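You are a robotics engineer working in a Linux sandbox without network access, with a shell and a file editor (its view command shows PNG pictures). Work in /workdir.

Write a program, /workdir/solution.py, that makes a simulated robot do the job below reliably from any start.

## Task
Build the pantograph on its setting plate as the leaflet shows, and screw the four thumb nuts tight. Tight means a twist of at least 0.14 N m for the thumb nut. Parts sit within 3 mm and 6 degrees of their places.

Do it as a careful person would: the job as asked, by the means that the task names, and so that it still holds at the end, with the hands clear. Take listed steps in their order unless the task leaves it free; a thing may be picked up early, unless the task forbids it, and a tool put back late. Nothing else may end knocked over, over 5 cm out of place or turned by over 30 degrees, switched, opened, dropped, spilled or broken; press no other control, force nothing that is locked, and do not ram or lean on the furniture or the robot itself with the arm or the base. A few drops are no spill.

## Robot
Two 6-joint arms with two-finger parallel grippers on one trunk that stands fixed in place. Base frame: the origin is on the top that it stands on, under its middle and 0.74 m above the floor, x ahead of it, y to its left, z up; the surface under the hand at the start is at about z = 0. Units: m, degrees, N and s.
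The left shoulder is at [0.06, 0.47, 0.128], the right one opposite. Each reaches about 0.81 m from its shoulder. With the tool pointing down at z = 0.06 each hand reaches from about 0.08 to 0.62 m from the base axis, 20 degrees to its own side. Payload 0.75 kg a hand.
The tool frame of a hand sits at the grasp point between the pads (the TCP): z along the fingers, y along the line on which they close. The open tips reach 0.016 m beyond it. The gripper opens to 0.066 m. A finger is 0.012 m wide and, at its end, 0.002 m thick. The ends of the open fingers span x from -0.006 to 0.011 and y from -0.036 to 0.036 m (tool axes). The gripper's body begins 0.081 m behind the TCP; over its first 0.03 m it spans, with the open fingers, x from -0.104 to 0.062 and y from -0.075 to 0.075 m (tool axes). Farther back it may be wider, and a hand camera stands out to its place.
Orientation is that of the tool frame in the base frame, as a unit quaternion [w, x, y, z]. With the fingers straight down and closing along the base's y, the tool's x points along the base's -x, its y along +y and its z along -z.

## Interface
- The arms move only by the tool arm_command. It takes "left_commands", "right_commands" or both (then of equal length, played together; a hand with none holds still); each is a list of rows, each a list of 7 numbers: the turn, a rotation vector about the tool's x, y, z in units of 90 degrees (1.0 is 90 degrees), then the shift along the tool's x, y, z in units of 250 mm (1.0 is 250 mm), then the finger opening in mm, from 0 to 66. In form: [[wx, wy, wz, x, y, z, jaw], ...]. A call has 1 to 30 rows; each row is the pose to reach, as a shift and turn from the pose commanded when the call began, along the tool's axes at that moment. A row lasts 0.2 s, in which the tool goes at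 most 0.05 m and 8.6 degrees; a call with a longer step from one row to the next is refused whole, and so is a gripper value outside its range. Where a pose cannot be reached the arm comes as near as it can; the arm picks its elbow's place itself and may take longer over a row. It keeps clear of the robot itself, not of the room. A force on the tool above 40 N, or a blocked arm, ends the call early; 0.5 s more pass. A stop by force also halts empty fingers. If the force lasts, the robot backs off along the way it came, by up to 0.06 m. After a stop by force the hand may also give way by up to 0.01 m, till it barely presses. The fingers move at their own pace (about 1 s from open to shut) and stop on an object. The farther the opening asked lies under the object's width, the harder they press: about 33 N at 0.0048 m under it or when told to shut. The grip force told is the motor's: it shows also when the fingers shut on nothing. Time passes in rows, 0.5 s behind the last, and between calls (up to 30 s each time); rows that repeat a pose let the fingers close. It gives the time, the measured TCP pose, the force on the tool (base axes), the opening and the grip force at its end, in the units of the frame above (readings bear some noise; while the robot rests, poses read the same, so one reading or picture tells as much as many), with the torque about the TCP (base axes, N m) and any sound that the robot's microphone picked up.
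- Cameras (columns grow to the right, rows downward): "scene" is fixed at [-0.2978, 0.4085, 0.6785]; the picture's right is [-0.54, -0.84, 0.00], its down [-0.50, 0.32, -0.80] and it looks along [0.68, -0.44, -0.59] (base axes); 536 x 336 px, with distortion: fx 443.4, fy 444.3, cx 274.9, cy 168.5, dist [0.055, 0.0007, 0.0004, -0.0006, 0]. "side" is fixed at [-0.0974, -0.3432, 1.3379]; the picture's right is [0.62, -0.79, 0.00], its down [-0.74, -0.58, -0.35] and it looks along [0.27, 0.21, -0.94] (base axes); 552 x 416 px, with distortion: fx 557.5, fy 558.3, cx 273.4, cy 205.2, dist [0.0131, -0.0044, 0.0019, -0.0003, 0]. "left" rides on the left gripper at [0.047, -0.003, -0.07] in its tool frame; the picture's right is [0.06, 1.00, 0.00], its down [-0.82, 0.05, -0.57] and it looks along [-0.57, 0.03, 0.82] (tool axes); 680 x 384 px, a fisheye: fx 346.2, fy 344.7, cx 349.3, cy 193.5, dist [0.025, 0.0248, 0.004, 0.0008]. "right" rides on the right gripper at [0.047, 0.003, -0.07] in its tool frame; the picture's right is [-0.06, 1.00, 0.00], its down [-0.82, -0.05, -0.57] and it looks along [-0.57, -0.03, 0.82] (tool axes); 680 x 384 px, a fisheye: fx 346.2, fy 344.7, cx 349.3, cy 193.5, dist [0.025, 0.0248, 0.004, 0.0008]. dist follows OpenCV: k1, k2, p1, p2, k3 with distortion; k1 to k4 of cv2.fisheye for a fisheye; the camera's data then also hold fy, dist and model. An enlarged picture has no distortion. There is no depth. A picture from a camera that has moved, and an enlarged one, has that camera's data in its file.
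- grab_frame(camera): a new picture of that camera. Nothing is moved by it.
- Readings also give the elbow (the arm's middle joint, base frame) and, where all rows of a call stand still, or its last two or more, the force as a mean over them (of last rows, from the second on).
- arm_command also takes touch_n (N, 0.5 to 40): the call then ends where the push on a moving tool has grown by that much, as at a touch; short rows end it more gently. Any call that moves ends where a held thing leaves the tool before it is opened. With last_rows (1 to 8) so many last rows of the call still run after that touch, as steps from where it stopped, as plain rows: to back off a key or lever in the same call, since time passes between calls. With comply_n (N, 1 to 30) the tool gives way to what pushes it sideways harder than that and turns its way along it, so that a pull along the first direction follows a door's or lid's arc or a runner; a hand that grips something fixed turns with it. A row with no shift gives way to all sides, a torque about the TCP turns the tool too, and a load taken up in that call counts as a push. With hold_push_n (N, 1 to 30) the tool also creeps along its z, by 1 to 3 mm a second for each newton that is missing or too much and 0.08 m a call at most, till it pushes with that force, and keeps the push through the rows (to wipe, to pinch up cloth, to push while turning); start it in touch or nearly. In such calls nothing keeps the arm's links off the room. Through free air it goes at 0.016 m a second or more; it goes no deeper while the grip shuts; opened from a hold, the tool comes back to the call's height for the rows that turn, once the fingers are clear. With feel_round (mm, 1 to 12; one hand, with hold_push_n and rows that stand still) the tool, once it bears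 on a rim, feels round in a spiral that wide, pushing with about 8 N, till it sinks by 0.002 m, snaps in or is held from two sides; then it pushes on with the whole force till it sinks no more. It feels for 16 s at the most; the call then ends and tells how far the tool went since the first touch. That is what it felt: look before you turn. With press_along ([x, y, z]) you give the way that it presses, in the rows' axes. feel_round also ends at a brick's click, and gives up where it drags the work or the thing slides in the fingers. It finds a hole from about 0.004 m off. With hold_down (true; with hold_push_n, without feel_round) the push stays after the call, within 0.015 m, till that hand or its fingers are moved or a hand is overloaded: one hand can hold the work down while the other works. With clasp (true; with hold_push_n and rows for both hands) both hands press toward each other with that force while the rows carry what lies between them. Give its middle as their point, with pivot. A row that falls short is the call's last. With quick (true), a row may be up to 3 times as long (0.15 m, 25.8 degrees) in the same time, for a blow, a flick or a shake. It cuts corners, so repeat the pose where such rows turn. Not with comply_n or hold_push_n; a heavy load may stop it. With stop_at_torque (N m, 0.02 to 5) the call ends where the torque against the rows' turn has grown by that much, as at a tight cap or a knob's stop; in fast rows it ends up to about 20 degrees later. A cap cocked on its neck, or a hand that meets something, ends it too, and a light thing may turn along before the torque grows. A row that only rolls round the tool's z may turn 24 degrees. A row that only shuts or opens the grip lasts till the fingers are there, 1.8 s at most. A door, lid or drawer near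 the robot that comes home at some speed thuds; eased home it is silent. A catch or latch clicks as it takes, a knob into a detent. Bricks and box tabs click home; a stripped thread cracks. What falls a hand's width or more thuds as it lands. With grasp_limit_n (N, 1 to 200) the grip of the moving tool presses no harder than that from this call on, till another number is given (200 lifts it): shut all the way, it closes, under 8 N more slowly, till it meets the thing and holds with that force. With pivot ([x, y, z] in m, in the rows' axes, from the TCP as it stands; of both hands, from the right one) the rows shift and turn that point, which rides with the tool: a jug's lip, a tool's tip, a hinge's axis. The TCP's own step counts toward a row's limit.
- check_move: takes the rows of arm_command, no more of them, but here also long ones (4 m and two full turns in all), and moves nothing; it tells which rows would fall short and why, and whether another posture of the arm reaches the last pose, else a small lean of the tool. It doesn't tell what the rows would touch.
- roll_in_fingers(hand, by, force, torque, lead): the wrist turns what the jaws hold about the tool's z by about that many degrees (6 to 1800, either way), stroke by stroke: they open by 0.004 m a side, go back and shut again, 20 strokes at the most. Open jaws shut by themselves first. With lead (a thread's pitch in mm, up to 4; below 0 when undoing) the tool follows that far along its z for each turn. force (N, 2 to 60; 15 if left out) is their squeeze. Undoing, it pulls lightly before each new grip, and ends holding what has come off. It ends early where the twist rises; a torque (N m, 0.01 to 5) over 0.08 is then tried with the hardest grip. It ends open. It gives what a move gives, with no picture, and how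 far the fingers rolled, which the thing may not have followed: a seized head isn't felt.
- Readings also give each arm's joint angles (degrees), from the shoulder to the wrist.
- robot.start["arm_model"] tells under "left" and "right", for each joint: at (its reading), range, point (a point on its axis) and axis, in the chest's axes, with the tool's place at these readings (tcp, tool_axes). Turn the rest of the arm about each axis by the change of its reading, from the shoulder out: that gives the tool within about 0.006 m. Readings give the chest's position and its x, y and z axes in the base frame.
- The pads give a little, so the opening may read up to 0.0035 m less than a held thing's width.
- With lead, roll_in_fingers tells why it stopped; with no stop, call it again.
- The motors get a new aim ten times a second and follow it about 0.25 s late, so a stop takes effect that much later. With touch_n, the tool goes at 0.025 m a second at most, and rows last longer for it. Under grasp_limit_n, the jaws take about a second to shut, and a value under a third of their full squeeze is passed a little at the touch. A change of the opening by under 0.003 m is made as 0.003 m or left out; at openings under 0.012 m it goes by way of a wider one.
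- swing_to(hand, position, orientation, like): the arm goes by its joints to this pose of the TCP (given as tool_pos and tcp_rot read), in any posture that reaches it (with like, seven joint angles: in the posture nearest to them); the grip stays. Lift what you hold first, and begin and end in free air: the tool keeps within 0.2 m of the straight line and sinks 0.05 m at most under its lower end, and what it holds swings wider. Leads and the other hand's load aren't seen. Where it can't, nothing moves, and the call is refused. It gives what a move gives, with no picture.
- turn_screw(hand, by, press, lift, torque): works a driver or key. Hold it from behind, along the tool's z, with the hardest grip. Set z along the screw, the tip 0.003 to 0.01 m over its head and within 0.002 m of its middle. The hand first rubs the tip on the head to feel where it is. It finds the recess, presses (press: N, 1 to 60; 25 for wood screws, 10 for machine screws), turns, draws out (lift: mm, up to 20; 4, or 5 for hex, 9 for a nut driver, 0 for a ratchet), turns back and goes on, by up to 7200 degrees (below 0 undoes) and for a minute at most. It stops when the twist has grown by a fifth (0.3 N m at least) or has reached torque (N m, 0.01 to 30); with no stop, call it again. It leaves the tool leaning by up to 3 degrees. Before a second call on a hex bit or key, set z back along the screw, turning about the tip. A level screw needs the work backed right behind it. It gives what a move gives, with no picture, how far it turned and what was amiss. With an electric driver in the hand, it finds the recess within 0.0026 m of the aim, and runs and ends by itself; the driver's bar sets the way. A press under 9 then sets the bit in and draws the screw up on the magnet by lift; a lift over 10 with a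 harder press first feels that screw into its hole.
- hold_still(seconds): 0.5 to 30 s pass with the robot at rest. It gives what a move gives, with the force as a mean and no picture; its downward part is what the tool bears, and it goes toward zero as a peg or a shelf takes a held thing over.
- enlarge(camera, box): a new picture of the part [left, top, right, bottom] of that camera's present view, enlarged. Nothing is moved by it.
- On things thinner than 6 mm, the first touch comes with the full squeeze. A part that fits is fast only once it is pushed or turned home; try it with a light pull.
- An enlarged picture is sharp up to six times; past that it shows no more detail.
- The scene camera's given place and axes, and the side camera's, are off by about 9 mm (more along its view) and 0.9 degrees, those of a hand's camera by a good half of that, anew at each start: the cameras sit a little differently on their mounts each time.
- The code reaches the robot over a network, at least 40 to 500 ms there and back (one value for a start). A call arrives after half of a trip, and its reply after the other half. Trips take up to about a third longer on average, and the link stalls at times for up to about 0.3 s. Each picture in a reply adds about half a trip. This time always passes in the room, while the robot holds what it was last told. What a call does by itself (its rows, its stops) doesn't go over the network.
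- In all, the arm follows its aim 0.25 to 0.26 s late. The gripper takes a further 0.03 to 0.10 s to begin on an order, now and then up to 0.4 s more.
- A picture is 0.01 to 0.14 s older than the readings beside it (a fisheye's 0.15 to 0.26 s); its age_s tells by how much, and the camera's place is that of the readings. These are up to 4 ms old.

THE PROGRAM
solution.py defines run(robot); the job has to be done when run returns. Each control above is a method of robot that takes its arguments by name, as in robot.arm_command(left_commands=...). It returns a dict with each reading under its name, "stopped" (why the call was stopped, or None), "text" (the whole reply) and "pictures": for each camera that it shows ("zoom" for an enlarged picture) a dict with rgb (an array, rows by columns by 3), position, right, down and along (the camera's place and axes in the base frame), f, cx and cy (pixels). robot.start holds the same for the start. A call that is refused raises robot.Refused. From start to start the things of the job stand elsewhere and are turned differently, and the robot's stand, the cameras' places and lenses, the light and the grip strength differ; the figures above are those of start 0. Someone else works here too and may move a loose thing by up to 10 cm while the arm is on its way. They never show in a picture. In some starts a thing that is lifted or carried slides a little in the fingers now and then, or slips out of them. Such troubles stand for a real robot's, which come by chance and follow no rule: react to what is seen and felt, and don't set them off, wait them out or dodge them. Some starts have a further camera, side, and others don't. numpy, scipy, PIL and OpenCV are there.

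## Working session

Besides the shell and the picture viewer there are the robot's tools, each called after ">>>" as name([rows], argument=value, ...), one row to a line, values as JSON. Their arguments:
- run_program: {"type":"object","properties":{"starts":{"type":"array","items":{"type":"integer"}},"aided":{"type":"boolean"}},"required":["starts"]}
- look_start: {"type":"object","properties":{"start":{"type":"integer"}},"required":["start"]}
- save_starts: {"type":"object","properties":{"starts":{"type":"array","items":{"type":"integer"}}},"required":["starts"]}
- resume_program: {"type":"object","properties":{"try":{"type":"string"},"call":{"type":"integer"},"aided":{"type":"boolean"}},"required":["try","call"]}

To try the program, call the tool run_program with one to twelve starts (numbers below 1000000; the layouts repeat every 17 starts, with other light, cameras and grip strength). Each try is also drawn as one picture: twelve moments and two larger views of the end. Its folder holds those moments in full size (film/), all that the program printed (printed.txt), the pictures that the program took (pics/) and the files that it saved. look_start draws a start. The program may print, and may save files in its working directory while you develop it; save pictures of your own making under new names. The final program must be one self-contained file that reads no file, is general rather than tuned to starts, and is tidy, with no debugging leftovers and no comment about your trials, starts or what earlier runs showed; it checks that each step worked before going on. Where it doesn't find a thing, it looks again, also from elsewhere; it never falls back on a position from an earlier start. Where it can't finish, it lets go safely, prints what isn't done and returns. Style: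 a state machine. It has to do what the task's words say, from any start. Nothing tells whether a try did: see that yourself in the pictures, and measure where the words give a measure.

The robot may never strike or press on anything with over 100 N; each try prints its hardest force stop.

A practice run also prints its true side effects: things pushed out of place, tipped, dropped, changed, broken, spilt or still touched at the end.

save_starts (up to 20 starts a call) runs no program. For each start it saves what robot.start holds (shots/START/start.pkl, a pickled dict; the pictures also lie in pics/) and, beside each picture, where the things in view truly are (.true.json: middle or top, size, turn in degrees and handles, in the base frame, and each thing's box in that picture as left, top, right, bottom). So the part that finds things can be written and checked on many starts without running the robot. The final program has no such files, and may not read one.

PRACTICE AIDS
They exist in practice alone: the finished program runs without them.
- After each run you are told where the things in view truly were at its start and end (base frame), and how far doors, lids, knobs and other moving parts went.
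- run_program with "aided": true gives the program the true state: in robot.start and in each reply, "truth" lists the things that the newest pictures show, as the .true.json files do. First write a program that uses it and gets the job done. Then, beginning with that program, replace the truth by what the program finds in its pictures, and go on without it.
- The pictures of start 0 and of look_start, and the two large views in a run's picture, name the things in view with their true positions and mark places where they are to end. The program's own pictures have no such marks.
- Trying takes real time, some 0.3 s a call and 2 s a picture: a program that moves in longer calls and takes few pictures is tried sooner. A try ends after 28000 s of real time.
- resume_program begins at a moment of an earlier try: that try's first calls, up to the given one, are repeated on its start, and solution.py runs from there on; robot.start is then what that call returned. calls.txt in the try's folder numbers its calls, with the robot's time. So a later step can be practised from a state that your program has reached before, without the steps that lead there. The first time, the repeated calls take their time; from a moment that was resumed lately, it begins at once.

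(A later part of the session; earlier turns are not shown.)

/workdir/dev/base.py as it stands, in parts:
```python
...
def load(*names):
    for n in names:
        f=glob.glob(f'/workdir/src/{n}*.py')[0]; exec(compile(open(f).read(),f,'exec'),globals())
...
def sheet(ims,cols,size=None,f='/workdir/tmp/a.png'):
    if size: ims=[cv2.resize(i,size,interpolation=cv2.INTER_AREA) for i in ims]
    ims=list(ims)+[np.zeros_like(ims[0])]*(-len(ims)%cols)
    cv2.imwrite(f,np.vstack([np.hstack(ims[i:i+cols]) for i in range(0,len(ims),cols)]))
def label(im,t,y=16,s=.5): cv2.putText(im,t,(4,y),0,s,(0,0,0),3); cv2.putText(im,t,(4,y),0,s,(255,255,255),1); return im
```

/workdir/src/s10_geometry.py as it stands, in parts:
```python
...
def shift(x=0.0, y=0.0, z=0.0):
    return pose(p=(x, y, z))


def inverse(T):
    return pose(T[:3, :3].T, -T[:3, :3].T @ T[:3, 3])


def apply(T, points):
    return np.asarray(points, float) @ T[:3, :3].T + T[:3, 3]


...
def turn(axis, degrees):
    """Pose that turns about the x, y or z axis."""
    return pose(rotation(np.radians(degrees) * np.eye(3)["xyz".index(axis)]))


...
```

View /workdir/start0/pics/000_scene.png

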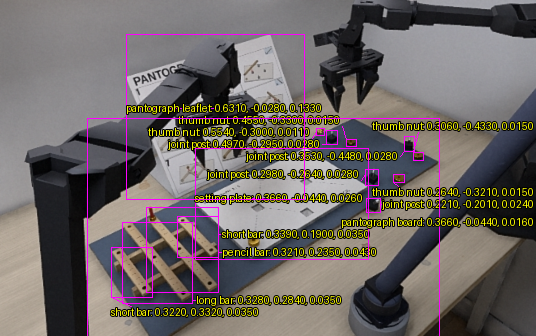

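```bash
cd /workdir; cat dev/kin0.py dev/m0.py dev/m1.py dev/m2.py dev/t6.py dev/dims.py dev/t10.py; ls runs runs/006_start0 runs/006_start0/pics | head -80; ls tmp pics
```

```text
from lib0 import *
J6=[0,1,3,4,5,6]
class Kin:
    def __init__(s,m,chest):
        s.q0=np.radians(np.array(m['at'])[J6]); s.pt=np.array(m['point'])[J6]+chest; s.ax=np.array(m['axis'])[J6]; s.ax/=np.linalg.norm(s.ax,axis=1)[:,None]
        U,_,Vt=np.linalg.svd(np.array(m['tool_axes']).T); s.M=pose(U@Vt,np.array(m['tcp'])+chest)
    def fk(s,q,jac=False):
        T=np.eye(4); A=[];Pt=[]
        for a,p,d in zip(s.ax,s.pt,q-s.q0):
            A.append(T[:3,:3]@a); Pt.append(ap(T,p)); R=rot(a*d); T=T@pose(R,p-R@p)
        T=T@s.M
        if not jac: return T
        A=np.array(A); return T,np.vstack([A.T,np.cross(A,T[:3,3]-np.array(Pt)).T])
    def ik(s,T,q):
        q=q.copy()
        for _ in range(30):
            F,J=s.fk(q,True); e=np.r_[rotvec(T[:3,:3]@F[:3,:3].T),T[:3,3]-F[:3,3]]
            q+=np.linalg.solve(J,e)
            if abs(e).max()<1e-8: break
        return q
import pickle
J6=[0,1,3,4,5,6]
class Kin:
    def __init__(s,m,chest):
        s.q0=np.radians(np.array(m['at'])[J6]); s.pt=np.array(m['point'])[J6]+chest; s.ax=unit(np.array(m['axis'])[J6])
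        s.M=pose(nearest_rotation(np.array(m['tool_axes']).T),np.array(m['tcp'])+chest)
    def fk(s,q,jac=False):
        T=np.eye(4); A=[];Pt=[]
        for a,p,d in zip(s.ax,s.pt,q-s.q0):
            A.append(T[:3,:3]@a); Pt.append(apply(T,p)); R=rotation(a*d); T=T@pose(R,p-R@p)
        T=T@s.M
        if not jac: return T
        A=np.array(A); return T,np.vstack([A.T,np.cross(A,T[:3,3]-np.array(Pt)).T])
    def ik(s,T,q):
        q=q.copy()
        for _ in range(30):
            F,J=s.fk(q,True); e=np.r_[rotvec(T[:3,:3]@F[:3,:3].T),T[:3,3]-F[:3,3]]
            q+=np.linalg.solve(J,e)
            if abs(e).max()<1e-8: break
        return q
def quat(T):
    q=Rotation.from_matrix(T[:3,:3]).as_quat(); return [q[3],q[0],q[1],q[2]]
def qpose(p,q): return pose(Rotation.from_quat([q[1],q[2],q[3],q[0]]).as_matrix(),p)
import pickle
J6=[0,1,3,4,5,6]
class Kin:
    def __init__(s,m,chest):
        s.q0=np.radians(np.array(m['at'])[J6]); s.pt=np.array(m['point'])[J6]+chest; s.ax=unit(np.array(m['axis'])[J6])
        s.M=pose(nearest_rotation(np.array(m['tool_axes']).T),np.array(m['tcp'])+chest)
    def fk(s,q,jac=False):
        T=np.eye(4); A=[];Pt=[]
        for a,p,d in zip(s.ax,s.pt,q-s.q0):
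            A.append(T[:3,:3]@a); Pt.append(apply(T,p)); R=rotation(a*d); T=T@pose(R,p-R@p)
        T=T@s.M
        if not jac: return T
        A=np.array(A); return T,np.vstack([A.T,np.cross(A,T[:3,3]-np.array(Pt)).T])
    def ik(s,T,q):
        q=q.copy()
        for _ in range(30):
            F,J=s.fk(q,True); e=np.r_[rotvec(T[:3,:3]@F[:3,:3].T),T[:3,3]-F[:3,3]]
            q+=np.linalg.solve(J,e)
            if abs(e).max()<1e-8: break
        return q
def quat(T):
    q=Rotation.from_matrix(T[:3,:3]).as_quat(); return [q[3],q[0],q[1],q[2]]
def qpose(p,q): return pose(Rotation.from_quat([q[1],q[2],q[3],q[0]]).as_matrix(),p)
def run(robot):
    np.set_printoptions(precision=2,suppress=True,linewidth=200)
    hand='right'; K=Kin(robot.start['arm_model'][hand],np.array([0,0,.128]))
    robot.swing_to(hand='left',position=[0.3,0.4,0.25],orientation=[0,0,1,0])
    T=hand_down([0.36,-0.08,0.09],0)
    r=robot.swing_to(hand=hand,position=T[:3,3].tolist(),orientation=quat(T))
    qc=K.ik(T,np.radians(np.array(r[hand+'_joint angles'])[J6])); qc0=qc.copy()
    def step(dq,n=1):
        nonlocal qc
        D=untwist(inverse(K.fk(qc))@K.fk(qc+np.radians(dq))); qc=qc+np.radians(dq)
        r=robot.arm_command(right_commands=[[*(D[:3]/(np.pi/2)),*(D[3:]/.25),66]]*n)
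        qm=K.ik(qpose(r[hand+'_tool_pos'],r[hand+'_tcp_rot']),qc)
        print(np.degrees(qc-qc0),np.degrees(qm-qc0),r[hand+'_tool_pos'],r[hand+'_contact_force'])
    for i in range(4): step(np.zeros(6))
    for j,d,n in((0,.04,10),(1,.15,12),(4,.08,10)):
        print('joint',j)
        for s in(1,-1):
            for i in range(n): step(np.eye(6)[j]*d*s)
    log=[]
    for hand,s in(('right',-1),('left',1)):
        T=hand_down([0.33,-0.044+s*0.05,0.07],-s*20,10)
        robot.swing_to(hand=hand,position=T[:3,3].tolist(),orientation=quat(T))
        for jaw in(66,44,24,12,0):
            r=robot.arm_command(**{hand+'_commands':[[0,0,0,0,0,0,jaw]]*5})
            g=robot.grab_frame(camera=hand)['pictures'][hand]
            z=robot.enlarge(camera=hand,box=[190,60,510,330])['pictures']['zoom']
            log.append(dict(hand=hand,jaw=r[hand+'_grip_width'],full=g,pic=z)); print(hand,jaw,r[hand+'_grip_width'],r[hand+'_grip_force'],r['time_s'])
        robot.arm_command(**{hand+'_commands':[[0,0,0,0,0,-.2,66]]})
        robot.swing_to(hand=hand,position=[0.3,s*0.4,0.25],orientation=[0,0,1,0])
    pickle.dump(log,open('log.pkl','wb'))
import pickle
J6=[0,1,3,4,5,6]
class Kin:
    def __init__(s,m,chest):
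        s.q0=np.radians(np.array(m['at'])[J6]); s.pt=np.array(m['point'])[J6]+chest; s.ax=unit(np.array(m['axis'])[J6])
        s.M=pose(nearest_rotation(np.array(m['tool_axes']).T),np.array(m['tcp'])+chest)
    def fk(s,q,jac=False):
        T=np.eye(4); A=[];Pt=[]
        for a,p,d in zip(s.ax,s.pt,q-s.q0):
            A.append(T[:3,:3]@a); Pt.append(apply(T,p)); R=rotation(a*d); T=T@pose(R,p-R@p)
        T=T@s.M
        if not jac: return T
        A=np.array(A); return T,np.vstack([A.T,np.cross(A,T[:3,3]-np.array(Pt)).T])
    def ik(s,T,q):
        q=q.copy()
        for _ in range(30):
            F,J=s.fk(q,True); e=np.r_[rotvec(T[:3,:3]@F[:3,:3].T),T[:3,3]-F[:3,3]]
            q+=np.linalg.solve(J,e)
            if abs(e).max()<1e-8: break
        return q
def quat(T):
    q=Rotation.from_matrix(T[:3,:3]).as_quat(); return [q[3],q[0],q[1],q[2]]
def qpose(p,q): return pose(Rotation.from_quat([q[1],q[2],q[3],q[0]]).as_matrix(),p)

def run(robot):
    np.set_printoptions(precision=1,suppress=True,linewidth=200)
    hand='right'; K=Kin(robot.start['arm_model'][hand],np.array([0,0,.128]))
    robot.swing_to(hand='left',position=[0.3,0.4,0.25],orientation=[0,0,1,0])
    T0=hand_down([0.36,-0.08,0.08],0)
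    r=robot.swing_to(hand=hand,position=T0[:3,3].tolist(),orientation=quat(T0)); C=T0.copy()
    def go(Ts):
        nonlocal C
        rows=[]
        for T in Ts:
            D=untwist(inverse(C)@T); rows.append([*(D[:3]/(np.pi/2)),*(D[3:]/.25),66])
        r=robot.arm_command(right_commands=rows); C=Ts[-1]
        return (np.array(r[hand+'_tool_pos'])-T0[:3,3])*1e3
    def app(off,back,fr):
        T=shift(*off)@T0
        return go([shift(*(np.array(back)*f))@T for f in fr])
    print('repeat vertical'); print(np.array([app((0,0,0),(0,0,.03),(1,1,.66,.33,0,0)) for i in range(6)]).T)
    print('repeat vertical slow'); print(np.array([app((0,0,0),(0,0,.03),(1,1,.8,.6,.4,.25,.15,.08,.03,0,0)) for i in range(6)]).T)
    print('repeat diag'); print(np.array([app((0,0,0),(-.015,0,.03),(1,1,.66,.33,0,0)) for i in range(6)]).T)
    print('x sweep diag'); print(np.array([app((i*.0003,0,0),(-.015,0,.03),(1,1,.66,.33,0,0))-(i*.3,0,0) for i in range(12)]).T)
    print('y sweep vertical'); print(np.array([app((0,i*.0003,0),(0,0,.03),(1,1,.66,.33,0,0))-(0,i*.3,0) for i in range(12)]).T)
    print('descend 1mm steps'); go([raised(T0,.04)]*3); print(np.array([go([raised(T0,.02-.001*i)])-(0,0,20-i) for i in range(20)]).T)
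    rng=np.random.default_rng(1)
    for gain in(1.0,0.7):
      print('integrator',gain)
      for k in range(7):
        off=np.r_[rng.uniform(-.02,.02,2),0]; e=off*1e3-app(off+(0.002,.002,0.006),(0,0,.03),(1,1,.66,.33,0,0)); h=[np.hypot(*e[:2])]
        for i in range(10):
            e=off*1e3-go([shift(*(gain*e*1e-3*(1,1,0.0)))@C]); h.append(np.hypot(*e[:2]))
        print(np.array(h),e[2])
from base import *
from kin0 import Kin,J6,qpose
TP=shift(0.366,-0.044,0.017)@turn('z',7)
def data(run,hand):
    d=pickle.load(open(f'../runs/{run}/log.pkl','rb')); F=pickle.load(open(f'../runs/{run}/fits.pkl','rb'))
    K=Kin(d['model'][hand],np.array([0,0,0.128])); D=[]; prev=None
    for l,f in zip(d['log'],F):
        if l['hand']!=hand: continue
        r=l['r']; v=View(l['pic']); Tm=qpose(r[hand+'_tool_pos'],r[hand+'_tcp_rot'])
        q=np.radians(np.array(r[hand+'_joint angles'])[J6])
        D.append(dict(q=q,Tm=Tm,C=v.read_pose,true=TP@inverse(f[0]),I=f[2],Tcp=f[0]))
    X=np.mean([untwist(inverse(D[0]['Tm'])@D[0]['C'])*0+untwist(inverse(inverse(D[0]['Tm'])@D[0]['C'])@inverse(x['Tm'])@x['C']) for x in D],0)
    M=inverse(D[0]['Tm'])@D[0]['C']@twist(X)
    for x in D:
        x['q']=K.ik(x['C']@inverse(M),x['q']); x['dir']=np.sign(x['q']-prev) if prev is not None else np.zeros(6); prev=x['q']
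        T,J=K.fk(x['q'],True)
        # gravity levers
        x['J']=J; x['T']=T
    return K,M,D
def levers(K,q):
    T=np.eye(4); A=[];Pt=[]
    for a,p,d in zip(K.ax,K.pt,q-K.q0):
        A.append(T[:3,:3]@a); Pt.append(apply(T,p)); R=rotation(a*d); T=T@pose(R,p-R@p)
    T=T@K.M; A=np.array(A);Pt=np.array(Pt)
    hand=apply(T,[-0.015,0,-0.12]); masses=[(1,0.8,(Pt[1]+Pt[2])/2),(2,0.9,Pt[3]),(5,0.9,hand)]
    g=np.zeros(6)
    for k,m,c in masses:
        for j in range(k+1): g[j]+=A[j]@np.cross(c-Pt[j],[0,0,-9.81*m])
    return g
if __name__=='__main__':
 for run in('005_start0','005_start17'):
  for hand in('right','left'):
    K,M,D=data(run,hand)
    if run=='005_start0': print(M.round(4).tolist())
    for x in D: x['g']=levers(K,x['q'])
    for mode in('off','off+g','off+g+dir','off+g+sg'):
        def res(p):
            out=[]
            for x in D:
                q=x['q']+p[:6]
                if 'g' in mode: q=q+p[18:24]*x['g']
                if 'dir' in mode: q=q+p[24:30]*x['dir']
                if 'sg' in mode: q=q+p[24:30]*np.tanh(x['g']/0.03)
                C=twist(p[12:18])@K.fk(q)@M@twist(p[6:12])
                e=untwist(inverse(C@inverse(M))@x['true']@inverse(M)); out.append(np.r_[np.degrees(e[:3])*3,e[3:]*1e3])
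            return np.r_[np.ravel(out),p[:6]/.05,p[6:9]/.01,p[9:12]/.006,p[12:15]/[.001,.001,.01],p[15:18]/.001,p[18:]/.05]
        s=least_squares(res,np.zeros(30),loss='soft_l1'); r=s.fun[:len(D)*6].reshape(-1,6)
        print(run,hand,mode,'rms deg',r[:,:3].std(0)/3,'mm',r[:,3:].std(0)); 
        print('    off',np.degrees(s.x[:6]),'mount',np.degrees(s.x[6:9]),s.x[9:12]*1e3,'g',np.degrees(s.x[18:24]),'d',np.degrees(s.x[24:]))
from base import *
def fit_dims(make,p,items,scales=(2,1.5,1,1,1),sig=None):
    """items: list of [view,T]; numeric fit of dims via refit"""
    p=np.array(p,float); p0=p.copy(); n=len(p)
    for sc in scales:
        Js=[];rs=[];ws=[]
        for k,it in enumerate(items):
            v,T=it; S=make(p); rows=visible_edges(S,T); rows,nn,o,st=match_edges(v,T,rows,sc)
            uv=v.project(apply(T,rows[:,:3])); J=np.zeros((len(rows),n+6*len(items)))
            for i in range(6): J[:,n+6*k+i]=((v.project(apply(T@twist(np.eye(6)[i]*1e-6),rows[:,:3]))-uv)*nn).sum(1)/1e-6
            for i in range(n):
                r2=make(p+np.eye(n)[i]*1e-3).edges(inverse(T)[:3,3])
                d=np.linalg.norm(rows[:,None,:6]-r2[None,:,:6],axis=2); j=d.argmin(1); ok=d.min(1)<2e-4
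                J[:,i]=np.where(ok,((v.project(apply(T,r2[j,:3]))-uv)*nn).sum(1)/1e-3,0)
            Js.append(J);rs.append(o);ws.append(np.clip(st/.06-.7,0,1))
        J=np.vstack(Js);r=np.concatenate(rs);w=np.concatenate(ws); x=np.zeros(J.shape[1])
        pr=np.r_[1/np.array(sig if sig is not None else [1.]*n)**2,np.tile([10,10,10,1e3,1e3,1e3],len(items))]
        for width in(3,2,1,.7,.5):
            W=w/(1+((r-J@x)/(width*sc))**2)**2; H=J.T@(J*W[:,None])+np.diag(pr); x=np.linalg.solve(H,J.T@(W*r)+pr*np.r_[p0-p,np.zeros(6*len(items))])
        p=p+x[:n]
        for k,it in enumerate(items): it[1]=it[1]@twist(x[n+6*k:n+6*k+6])
    print('dims',p,'+-',np.sqrt(np.diag(np.linalg.inv(H)))[:n]*.5,'medres',np.median(abs(r-J@x)))
    return p
def coarse(v,S,T,sr=4,st=.006,scs=(8,4),n=3000):
    rng=np.random.default_rng(0)
    for sc in scs:
        X=np.array([shift(*(rng.normal(size=3)*st))@T@twist(np.r_[rng.normal(size=3)*np.radians(sr),0,0,0]) for _ in range(n)])
        T=X[score_poses(v,X,visible_edges(S,T),sc).argmax()]; sr*=.5; st*=.3
    return T
def crop(im,v,T,c,r=120,z=3):
    u=v.project(apply(T,np.array(c)*MM)); M=np.array([[1,0,r*z-u[0]*z],[0,1,r*z-u[1]*z]]); return cv2.warpAffine(im,M,(2*r*z,2*r*z))
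from dims import *
from kin0 import Kin,J6
L=pickle.load(open('../runs/006_start0/log.pkl','rb')); model=pickle.load(open('../shots/0/start.pkl','rb'))['arm_model']
M={'right':np.array([[-0.061, -0.8163, -0.5744, 0.0482], [0.9981, -0.0495, -0.0357, 0.0022], [0.0007, -0.5755, 0.8178, -0.07], [0.0, 0.0, 0.0, 1.0]]),'left':np.array([[0.0588, -0.816, -0.575, 0.0473], [0.9983, 0.0486, 0.0332, -0.0023], [0.0009, -0.5759, 0.8175, -0.0687], [0.0, 0.0, 0.0, 1.0]])}
for h in M: M[h][:3,:3]=nearest_rotation(M[h][:3,:3])
M0={'right':M['right']@twist(np.r_[np.radians([.16,.4,.18]),-.0014,-.0015,-.0087]),'left':M['left']@twist(np.r_[np.radians([-.65,-.39,-.41]),.00035,-.0045,.0065])}
OFF={'right':np.radians([1.39,-0.05,-0.17,-0.62,-2.27,-1.73]),'left':np.radians([1.54,0.81,-0.47,-4.51,0.33,2.85])}
def cam(l):
    h=l['cam']; K=Kin(model[h],np.array([0,0,.128])); v=View(l['pic']); q=K.ik(v.read_pose@inverse(M[h]),K.q0); return v,K.fk(q+OFF[h])@M0[h]
def post(p):
    s=Shape(1*MM); s.box((-11,-11,0),(11,11,p[0]),BLACKER); s.cylinder(0,0,p[0],p[1],p[2],BLACKER,None); s.cylinder(0,0,p[1],p[3],p[4],ANY,None); s.cylinder(0,0,p[3],38.5,p[5],ANY,None); return s
def nut(p):
    s=Shape(1*MM); s.cylinder(0,0,p[0],p[1],12,YELLOWER); s.cylinder(0,0,0,p[0],p[2],YELLOWER); s.mark_circle(0,0,p[1],p[3],DARKER); return s
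if __name__=='__main__':
    ims=[]
    for tag,make,p,T0 in(('post',post,[15,27,3.2,33,2.8,2.2],shift(.298,-.264,.009)@turn('z',-164)),('nut',nut,[3.5,11,6,2.7],shift(.264,-.321,.009))):
        items=[]
        for l in L:
            if l['tag']==tag or (tag=='nut' and l['tag']=='nutT'):
                v,C=cam(l); T=T0
                if l['tag']=='nutT': T=shift(.554,-.3,.011)@turn('z',7)@turn('y',52)@shift(z=-.0055)
                T=coarse(v,make(p),inverse(C)@T,2,.002); f=fit_shape([v],make(p),T,[4,3,2,1,1]); items.append([v,f.T]); print(tag,f.support,(C@f.T)[:3,3]*1e3,(C@f.T)[:3,2])
        p=fit_dims(make,p,items,sig=[3]*len(p))
        for v,T in items[:4] if tag=='post' else items[2:]: ims.append(crop(draw(v,make(p),T,z=2),v,T,(0,0,18 if tag=='post' else 5),140,2) if 0 else crop(draw(v,make(p),T,z=1),v,T,(0,0,18 if tag=='post' else 5),150,1))
    sheet([cv2.resize(i,None,fx=1.4,fy=1.4,interpolation=cv2.INTER_CUBIC) for i in ims],4)
runs:
002_start0
004_start0
005_start0
005_start17
006_start0
007_start0
008_start17

runs/006_start0:
calls.txt
film
film.png
log.pkl
pics
printed.txt
solution.py

runs/006_start0/pics:
000_left.json
000_left.png
000_right.json
000_right.png
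000_scene.json
000_scene.png
000_side.json
000_side.png
001_zoom.json
001_zoom.png
002_zoom.json
002_zoom.png
006_right.json
006_right.png
007_zoom.json
007_zoom.png
011_right.json
011_right.png
012_zoom.json
012_zoom.png
015_right.json
015_right.png
016_zoom.json
016_zoom.png
020_right.json
020_right.png
021_zoom.json
021_zoom.png
024_right.json
024_right.png
025_zoom.json
025_zoom.png
029_right.json
029_right.png
030_zoom.json
030_zoom.png
033_right.json
033_right.png
034_zoom.json
034_zoom.png
038_right.json
038_right.png
039_zoom.json
039_zoom.png
042_right.json
042_right.png
043_zoom.json
043_zoom.png
047_right.json
047_right.png
048_zoom.json
048_zoom.png
051_right.json
051_right.png
052_zoom.json
052_zoom.png
056_right.json
056_right.png
057_zoom.json
057_zoom.png
060_right.json
pics:

tmp:
a.png
b.png
mounts0.pkl
```

```bash
cd /workdir; python3 - <<'E'
import pickle,json,glob
s=pickle.load(open('shots/0/start.pkl','rb'))
print(s.keys())
print(json.dumps(s['arm_model'],indent=None)[:3000])
print(s['text'][:1500])
t=json.load(open(glob.glob('shots/0/pics/*side*.true.json')[0]))
print(json.dumps(t)[:3000])
E
```

```text
dict_keys(['stopped', 'text', 'time_s', 'left_tool_pos', 'left_tcp_rot', 'left_contact_force', 'left_torque', 'left_grip_width', 'left_grip_force', 'left_joint angles', 'left_elbow', 'right_tool_pos', 'right_tcp_rot', 'right_contact_force', 'right_torque', 'right_grip_width', 'right_grip_force', 'right_joint angles', 'right_elbow', 'chest position', 'chest axes', 'pictures', 'arm_model'])
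{"left": {"at": [51.95, 16.06, 0.0, 70.08, 0.04, 94.7, 51.65], "range": [[-175.0, 175.0], [-104.0, 70.0], [0.0, 0.0], [2.0, 178.0], [-175.0, 175.0], [-105.0, 126.0], [-175.0, 175.0]], "point": [[0.06, 0.47, -0.048], [0.06, 0.47, 0.0], [0.06, 0.47, 0.0], [0.1464, 0.3596, 0.2719], [0.2694, 0.2025, 0.2853], [0.3309, 0.1239, 0.2921], [0.3299, 0.1251, 0.1873]], "axis": [[0.0, 0.0, -1.0], [0.7874, 0.6164, 0.0], [0.0, 0.0, 0.0], [0.7874, 0.6164, 0.0], [-0.615, 0.7856, -0.0674], [0.7875, 0.6164, -0.0008], [0.0096, -0.011, 0.9999]], "slides": [false, false, false, false, false, false, false], "tcp": [0.3291, 0.1261, 0.0923], "tool_axes": [[-1.0, 0.0044, 0.0088], [0.0045, 0.9999, 0.011], [-0.0088, 0.011, -0.9999]]}, "right": {"at": [40.61, 6.54, 0.0, 83.25, -0.02, 91.11, 40.28], "range": [[-175.0, 175.0], [-104.0, 70.0], [0.0, 0.0], [2.0, 178.0], [-175.0, 175.0], [-105.0, 126.0], [-175.0, 175.0]], "point": [[0.06, -0.47, -0.048], [0.06, -0.47, 0.0], [0.06, -0.47, 0.0], [0.1309, -0.4092, 0.2913], [0.2827, -0.2791, 0.292], [0.3586, -0.214, 0.2924], [0.3574, -0.2151, 0.1876]], "axis": [[0.0, 0.0, 1.0], [-0.6509, 0.7592, 0.0], [0.0, 0.0, 0.0], [-0.6509, 0.7592, 0.0], [0.7592, 0.6509, 0.0035], [-0.6509, 0.7592, -0.0004], [-0.0117, -0.0106, -0.9999]], "slides": [false, false, false, false, false, false, false], "tcp": [0.3564, -0.2161, 0.0926], "tool_axes": [[-0.9999, -0.0049, 0.0109], [-0.0051, 0.9999, -0.0105], [-0.0109, -0.0106, -0.9999]]}}
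time_s: 0.0
left_tool_pos: [0.3289, 0.1262, 0.2204]
left_tcp_rot: [-0.004, 0.002, 1.0, 0.005]
left_contact_force: [0.1, -0.5, -0.6]
left_torque: [0.05, 0.04, 0.0]
left_grip_width: 0.066
left_grip_force: 0.0
left_joint angles: [51.9, 16.1, 0.0, 70.1, 0.0, 94.7, 51.6]
left_elbow: [0.146, 0.36, 0.4001]
right_tool_pos: [0.3562, -0.2158, 0.2207]
right_tcp_rot: [-0.005, -0.003, 1.0, -0.005]
right_contact_force: [-0.5, -0.7, -0.9]
right_torque: [0.01, -0.02, 0.02]
right_grip_width: 0.066
right_grip_force: 0.1
right_joint angles: [40.6, 6.5, 0.0, 83.3, 0.0, 91.1, 40.3]
right_elbow: [0.131, -0.409, 0.4189]
chest position: [0.0, -0.0002, 0.1279]
chest axes: [[1.0, 0.0004, 0.0], [-0.0004, 1.0, 0.0], [0.0, 0.0, 1.0]]
{"time_s": 0.0, "things": [{"name": "long bar", "centre": [0.328, 0.284, 0.035], "size": [0.246, 0.018, 0.007], "yaw": 7.0, "tilt": 0, "foot_top_z": [0.031, 0.038], "box": [156, 96, 202, 158]}, {"name": "short bar", "centre": [0.339, 0.19, 0.035], "size": [0.134, 0.018, 0.007], "yaw": 7.0, "tilt": 0, "foot_top_z": [0.031, 0.038], "box": [199, 116, 233, 159]}, {"name": "pencil bar", "centre": [0.321, 0.235, 0.043], "size": [0.246, 0.018, 0.056], "yaw": 7.0, "tilt": 0, "foot_top_z": [0.015, 0.071], "box": [168, 111, 213, 171]}, {"name": "short bar", "centre": [0.322, 0.332, 0.035], "size": [0.134, 0.018, 0.007], "yaw": 7.0, "tilt": 0, "foot_top_z": [0.031, 0.038], "box": [153, 98, 186, 133]}, {"name": "joint post", "centre": [0.221, -0.201, 0.024], "size": [0.022, 0.022, 0.038], "yaw": -130.0, "tilt": 31, "foot_top_z": [-0.001, 0.048], "box": [303, 257, 314, 269]}, {"name": "joint post", "centre": [0.497, -0.295, 0.028], "size": [0.022, 0.022, 0.038], "yaw": 8.0, "tilt": 0, "foot_top_z": [0.009, 0.048], "box": [397, 197, 410, 210]}, {"name": "joint post", "centre": [0.353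, -0.448, 0.028], "size": [0.022, 0.022, 0.038], "yaw": 46.0, "tilt": 0, "foot_top_z": [0.009, 0.048], "box": [416, 279, 429, 291]}, {"name": "joint post", "centre": [0.298, -0.264, 0.028], "size": [0.022, 0.022, 0.038], "yaw": -164.0, "tilt": 0, "foot_top_z": [0.009, 0.048], "box": [341, 250, 353, 262]}, {"name": "thumb nut", "centre": [0.306, -0.433, 0.015], "size": [0.024, 0.024, 0.011], "yaw": -64.0, "tilt": 0, "foot_top_z": [0.009, 0.02]}, {"name": "thumb nut", "centre": [0.264, -0.321, 0.015], "size": [0.024, 0.024, 0.011], "yaw": -24.0, "tilt": 0, "foot_top_z": [0.009, 0.02], "box": [352, 276, 363, 287]}, {"name": "thumb nut", "centre": [0.455, -0.33, 0.015], "size": [0.024, 0.024, 0.011], "yaw": 84.0, "tilt": 0, "foot_top_z": [0.009, 0.02], "box": [400, 219, 411, 230]}, {"name": "thumb nut", "centre": [0.554, -0.3, 0.011], "size": [0.024, 0.024, 0.011], "yaw": 155.0, "tilt": 52, "foot_top_z": [-0.005, 0.026], "box": [411, 185, 422, 193]}, {"name": "setting plate", "centre": [0.366, -0.044, 0.026], "size": [0.35, 0.22, 0.033], "yaw": -83.0, "tilt": 0, "foot_top_z": [0.009, 0.042], "box": [212, 119, 355, 255]}, {"name": "pantograph board", "centre": [0.366, -0.044, 0.016], "size": [0.82, 0.3, 0.031], "yaw": -83.0, "tilt": 0, "foot_top_z": [0.0, 0.031], "box": [129, 95, 463, 315]}, {"name": "pantograph leaflet", "centre": [0.631, -0.028, 0.133], "size": [0.42, 0.193, 0.265], "yaw": -83.0, "tilt": 0, "foot_top_z": [0.0, 0.265], "box": [264, -2, 457, 177]}]}
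```

```bash
cd /workdir; python3 - <<'E'
import pickle,sys
sys.path.insert(0,'dev')
from base import *
L=pickle.load(open('runs/006_start0/log.pkl','rb'))
print([(i,l['tag'],l['cam']) for i,l in enumerate(L)])
ims=[label(np.ascontiguousarray(cv2.resize(l['pic']['rgb'][:,:,::-1],(340,340),interpolation=cv2.INTER_AREA)),f"{i} {l['tag']}") for i,l in enumerate(L)]
sheet(ims[:24],6,(260,260))
E
```

```text
[(0, 'pivot', 'scene'), (1, 'pencil', 'scene'), (2, 'post', 'right'), (3, 'nut', 'right'), (4, 'post', 'right'), (5, 'nut', 'right'), (6, 'post', 'right'), (7, 'nut', 'right'), (8, 'post', 'right'), (9, 'nut', 'right'), (10, 'nutT', 'right'), (11, 'nutT', 'right'), (12, 'plate', 'right'), (13, 'pocket', 'right'), (14, 'plate', 'right'), (15, 'pocket', 'right'), (16, 'pocket', 'right'), (17, 'pivot', 'left'), (18, 'bars', 'left'), (19, 'hole', 'left'), (20, 'pencil', 'left'), (21, 'pivot', 'left'), (22, 'bars', 'left'), (23, 'hole', 'left'), (24, 'pencil', 'left'), (25, 'pivot', 'left'), (26, 'bars', 'left'), (27, 'hole', 'left'), (28, 'pencil', 'left')]
```

View /workdir/tmp/a.png

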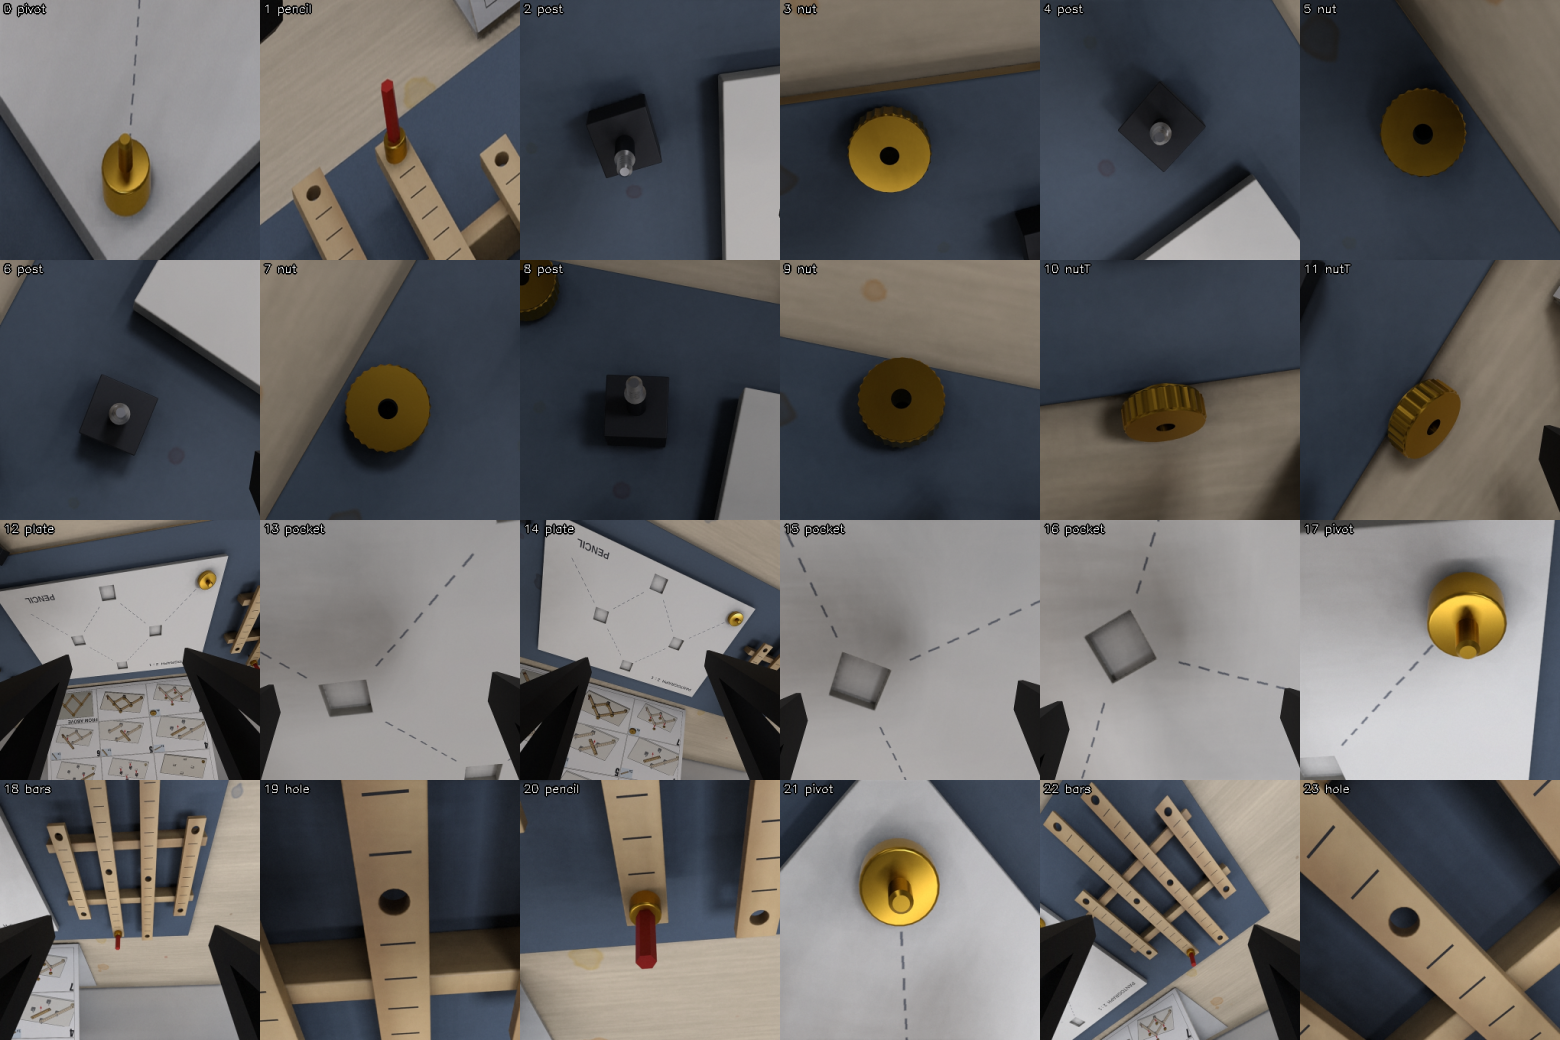

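```bash
cd /workdir; cat dev/t9.py; python3 - <<'E'
import pickle,sys,json,glob
sys.path.insert(0,'dev')
from base import *
L=pickle.load(open('runs/007_start0/log.pkl','rb'))
ims=[label(np.ascontiguousarray((255*(l['full']['rgb'][:,:,::-1]/255.)**.55).astype(np.uint8)),f"{l['hand']} {l['jaw']}") for l in L]
sheet([ims[i] for i in(0,1,2,4)],2)
print({k:(v if k!='rgb' else v.shape) for k,v in L[0]['full'].items()})
print({k:(v if k!='rgb' else v.shape) for k,v in L[0]['pic'].items()})
for n in range(17):
    th={}
    for f in glob.glob(f'shots/{n}/pics/*.true.json'):
        for t in json.load(open(f))['things']: th[t['name']]=t
    p=th['setting plate']; T=inverse(shift(*p['centre'][:2],0.017)@turn('z',p['yaw']+90))
    print(n,p['centre'],p['yaw']+90,[(k[:9],(apply(T,th[k]['centre'])*1e3).round().tolist(),th[k]['yaw']-p['yaw']) for k in('pantograph leaflet','long bar','pencil bar') if k in th])
E
```

```text
from base import *
from kin0 import qpose
for run in('005_start0','005_start17'):
  d=pickle.load(open(f'../runs/{run}/log.pkl','rb'))
  for hand in('right','left'):
    X=np.array([untwist(inverse(qpose(l['r'][hand+'_tool_pos'],l['r'][hand+'_tcp_rot']))@View(l['pic']).read_pose) for l in d['log'] if l['hand']==hand])
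    print(run,hand,np.degrees(X[:,:3]).mean(0),np.degrees(X[:,:3]).std(0),X[:,3:].mean(0)*1e3,X[:,3:].std(0)*1e3, np.median(abs(X[:,3:]-np.median(X[:,3:],0)),0)*1e3)
for i in range(0,17,3):
    d=pickle.load(open(f'../shots/{i}/start.pkl','rb'))
    print([ (inverse(qpose(d[h+'_tool_pos'],d[h+'_tcp_rot']))@View(d['pictures'][h]).read_pose)[:3,3]*1e3 for h in('right','left')])
L=pickle.load(open('../runs/007_start0/log.pkl','rb'))
M={'right':np.array([[-0.061, -0.8163, -0.5744, 0.0482], [0.9981, -0.0495, -0.0357, 0.0022], [0.0007, -0.5755, 0.8178, -0.07], [0.0, 0.0, 0.0, 1.0]]),'left':np.array([[0.0588, -0.816, -0.575, 0.0473], [0.9983, 0.0486, 0.0332, -0.0023], [0.0009, -0.5759, 0.8175, -0.0687], [0.0, 0.0, 0.0, 1.0]])}
for h in M: M[h][:3,:3]=nearest_rotation(M[h][:3,:3])
M0={'right':M['right']@twist(np.r_[np.radians([.16,.4,.18]),-.0014,-.0015,-.0087]),'left':M['left']@twist(np.r_[np.radians([-.65,-.39,-.41]),.00035,-.0045,.0065])}
def finger(p,jaw):
    s=Shape(1.0*MM); w=jaw*500
    for sg in(-1,1):
        V1=np.array([p[0],sg*(w+p[7]),16]);V2=np.array([-p[0],sg*(w+p[7]),16]);V3=np.array([p[0],sg*(w+p[1]),16])
        B2=np.array([p[2],sg*(w+p[3]),-14]);B3=np.array([p[4],sg*(w+p[5]),-14])
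        for a,b,ins in((V1,V2,(0,sg,0)),(V2,B2,(.3,sg,0)),(V3,B3,(-1,-sg*.3,0))):
            s.mark_line(a+(b-a)*.05,b-(b-a)*.05,ins,DARKER,np.linalg.norm(b-a)/20*MM)
    return np.vstack([m[0] for m in s.marks])
def mount(x,h): return M0[h]@twist(x[8:14] if h=='right' else x[14:20])
# manual points first
pts={0:[(140,251),(154,305),(558,228),(549,284)],2:[(272,244),(279,298),(423,235),(422,290)],5:[(83,219),(97,286),(590,249),(570,312)],7:[(247,228),(250,294),(431,240),(421,304)]}
lines={0:[(45,680),(0,307),(680,612),(680,261)],2:[(219,680),(0,387),(521,680),(680,337)],5:[(0,510),(0,243),(680,640),(680,286)],7:[(150,680),(0,323),(486,680),(680,364)]}
for h,ii in(('right',(0,2)),('left',(5,7))):
  for k in range(2):
    f=lambda P:np.concatenate([View(L[i]['pic']).project(apply(inverse(M0[h]),np.array([P[0],P[3]+sg*(L[i]['jaw']/2+P[1]),P[2]])))-pts[i][k+(sg+1)] for i in ii for sg in(-1,1)])
    s=least_squares(f,[0,0,.016,0]); print(h,k,s.x*1e3,abs(s.fun).max())
def res(x):
    out=[]
    for i in pts:
        v=View(L[i]['pic']); T=inverse(mount(x,L[i]['hand'])); w=L[i]['jaw']*500; p=x
        for sg in(-1,1):
            V=np.array([[p[0],sg*(w+p[7]),16],[-p[0],sg*(w+p[7]),16],[p[0],sg*(w+p[1]),16],[p[2],sg*(w+p[3]),-14],[p[4],sg*(w+p[5]),-14]])*MM
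            u=v.project(apply(T,V)); out+=list(u[0]-pts[i][sg+1])+list(u[1]-pts[i][sg+2])
            for a,b,c in((u[1],u[3],lines[i][sg+1]),(u[2],u[4],lines[i][sg+2])):
                d=unit(b-a); out.append(d[0]*(c[1]-a[1])-d[1]*(c[0]-a[0]))
    return np.r_[out,(x[1]-2)*3,x[6],x[8:11]/.003,x[14:17]/.003]
x=np.r_[6,2,-15,0,15,15,0,0,np.zeros(12)]; s=least_squares(res,x,x_scale=np.r_[np.ones(8),np.ones(12)*1e-3]); x=s.x; print(x[:8],np.degrees(x[8:11]),x[11:14]*1e3,np.degrees(x[14:17]),x[17:20]*1e3,abs(s.fun).max())
for it in range(4):
    obs=[]
    for l in L:
        if l['jaw']<.01: continue
        v=View(l['pic']); rows=finger(x,l['jaw']); T=inverse(mount(x,l['hand'])); uv,n=project_edges(v,T,rows); keep=v.shows(uv,8)
        _,n,o,st=match_edges(v,T,rows[keep],1.0); obs.append((l,v,keep,uv[keep]+o[:,None]*n,n))
    def res2(x):
        return np.r_[np.concatenate([((v.project(apply(inverse(mount(x,l['hand'])),finger(x,l['jaw'])[keep,:3]))-t)*n).sum(1) for l,v,keep,t,n in obs]),x[6],x[8:11]/.003,x[14:17]/.003]
    s=least_squares(res2,x,loss='cauchy',f_scale=.3,x_scale=np.r_[np.ones(8),np.ones(12)*1e-3]); x=s.x
    print(x[:8],np.degrees(x[8:11]),x[11:14]*1e3,np.degrees(x[14:17]),x[17:20]*1e3,np.median(abs(s.fun)))
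for h in M: print(h,mount(x,h)[:3,3]*1e3,M0[h][:3,3]*1e3)
pickle.dump({h:mount(x,h) for h in M},open('../tmp/mounts0.pkl','wb'))
{'position': array([ 0.29, -0.1 ,  0.14]), 'right': array([-0.29,  0.96, -0.02]), 'down': array([0.87, 0.27, 0.42]), 'along': array([ 0.41,  0.1 , -0.91]), 'f': 346.2, 'cx': 349.3, 'cy': 193.5, 'fy': 344.7, 'dist': array([0.03, 0.02, 0.  , 0.  ]), 'model': 'fisheye', 'age_s': 0.227, 'rgb': (384, 680, 3)}
{'position': array([ 0.29, -0.1 ,  0.14]), 'right': array([-0.29,  0.96, -0.02]), 'down': array([0.87, 0.27, 0.42]), 'along': array([ 0.41,  0.1 , -0.91]), 'f': 652.9, 'cx': 338.2, 'cy': 336.4, 'age_s': 0.216, 'rgb': (680, 680, 3)}
0 [0.366, -0.044, 0.026] 7.0 [('pantograp', [265.0, -16.0, 116.0], 0.0), ('long bar', [2.0, 330.0, 18.0], 90.0), ('pencil ba', [-11.0, 282.0, 26.0], 90.0)]
1 [0.35, -0.034, 0.026] -4.0 [('pantograp', [281.0, -82.0, 116.0], 0.0), ('long bar', [-2.0, 331.0, 18.0], 90.0), ('pencil ba', [-14.0, 283.0, 26.0], 90.0)]
2 [0.338, 0.016, 0.026] -2.0 [('pantograp', [280.0, 12.0, 116.0], 0.0), ('long bar', [-1.0, 330.0, 18.0], 90.0), ('pencil ba', [-13.0, 282.0, 26.0], 90.0)]
3 [0.338, -0.013, 0.026] 3.0 [('pantograp', [267.0, 6.0, 116.0], 0.0), ('long bar', [3.0, 329.0, 18.0], 90.0), ('pencil ba', [-9.0, 282.0, 26.0], 90.0)]
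4 [0.347, 0.025, 0.026] 0.0 [('pantograp', [271.0, -5.0, 116.0], 0.0), ('long bar', [-2.0, 330.0, 18.0], 90.0), ('pencil ba', [-14.0, 282.0, 26.0], 90.0)]
5 [0.327, 0.036, 0.026] 1.0 [('pantograp', [278.0, -1.0, 116.0], 0.0), ('long bar', [1.0, 330.0, 18.0], 90.0), ('pencil ba', [-11.0, 282.0, 26.0], 90.0)]
6 [0.34, 0.057, 0.026] 2.0 [('pantograp', [268.0, -18.0, 116.0], 2.0), ('long bar', [-3.0, 329.0, 18.0], 90.0), ('pencil ba', [-14.0, 282.0, 26.0], 90.0)]
7 [0.336, 0.043, 0.026] 1.0 [('pantograp', [275.0, 22.0, 116.0], 2.0), ('long bar', [-0.0, 330.0, 18.0], 90.0), ('pencil ba', [-12.0, 282.0, 26.0], 90.0)]
8 [0.342, -0.034, 0.026] 2.0 [('pantograp', [280.0, 31.0, 116.0], -1.0), ('long bar', [-3.0, 329.0, 18.0], 90.0), ('pencil ba', [-14.0, 282.0, 26.0], 90.0)]
9 [0.339, -0.01, 0.026] 4.0 [('pantograp', [275.0, -36.0, 116.0], -1.0), ('long bar', [-2.0, 330.0, 18.0], 90.0), ('pencil ba', [-13.0, 283.0, 26.0], 90.0)]
10 [0.343, 0.007, 0.026] -5.0 [('pantograp', [267.0, 11.0, 116.0], 1.0), ('long bar', [1.0, 330.0, 18.0], 90.0), ('pencil ba', [67.0, 275.0, 24.0], 90.0)]
11 [0.338, -0.043, 0.026] 0.0 [('pantograp', [272.0, 21.0, 116.0], 3.0), ('long bar', [-3.0, 330.0, 18.0], 90.0), ('pencil ba', [-14.0, 282.0, 26.0], 90.0)]
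12 [0.332, -0.009, 0.026] 6.0 [('pantograp', [264.0, -2.0, 116.0], 1.0), ('long bar', [-1.0, 331.0, 18.0], 90.0), ('pencil ba', [-13.0, 283.0, 26.0], 90.0)]
13 [0.348, -0.024, 0.026] -3.0 [('pantograp', [276.0, -37.0, 116.0], 2.0), ('long bar', [-0.0, 329.0, 18.0], 90.0), ('pencil ba', [-50.0, 282.0, 26.0], 86.0)]
14 [0.343, 0.018, 0.026] -2.0 [('pantograp', [272.0, -47.0, 116.0], 2.0), ('long bar', [0.0, 330.0, 18.0], 90.0), ('pencil ba', [-55.0, 293.0, 26.0], 92.0)]
15 [0.285, -0.076, 0.026] 7.0 [('pantograp', [272.0, 27.0, 116.0], 0.0), ('long bar', [2.0, 329.0, 18.0], 90.0), ('pencil ba', [-11.0, 281.0, 26.0], 90.0)]
16 [0.341, 0.006, 0.026] 6.0 [('pantograp', [268.0, -5.0, 116.0], 2.0), ('long bar', [-3.0, 330.0, 18.0], 90.0), ('pencil ba', [-15.0, 282.0, 26.0], 90.0)]
```

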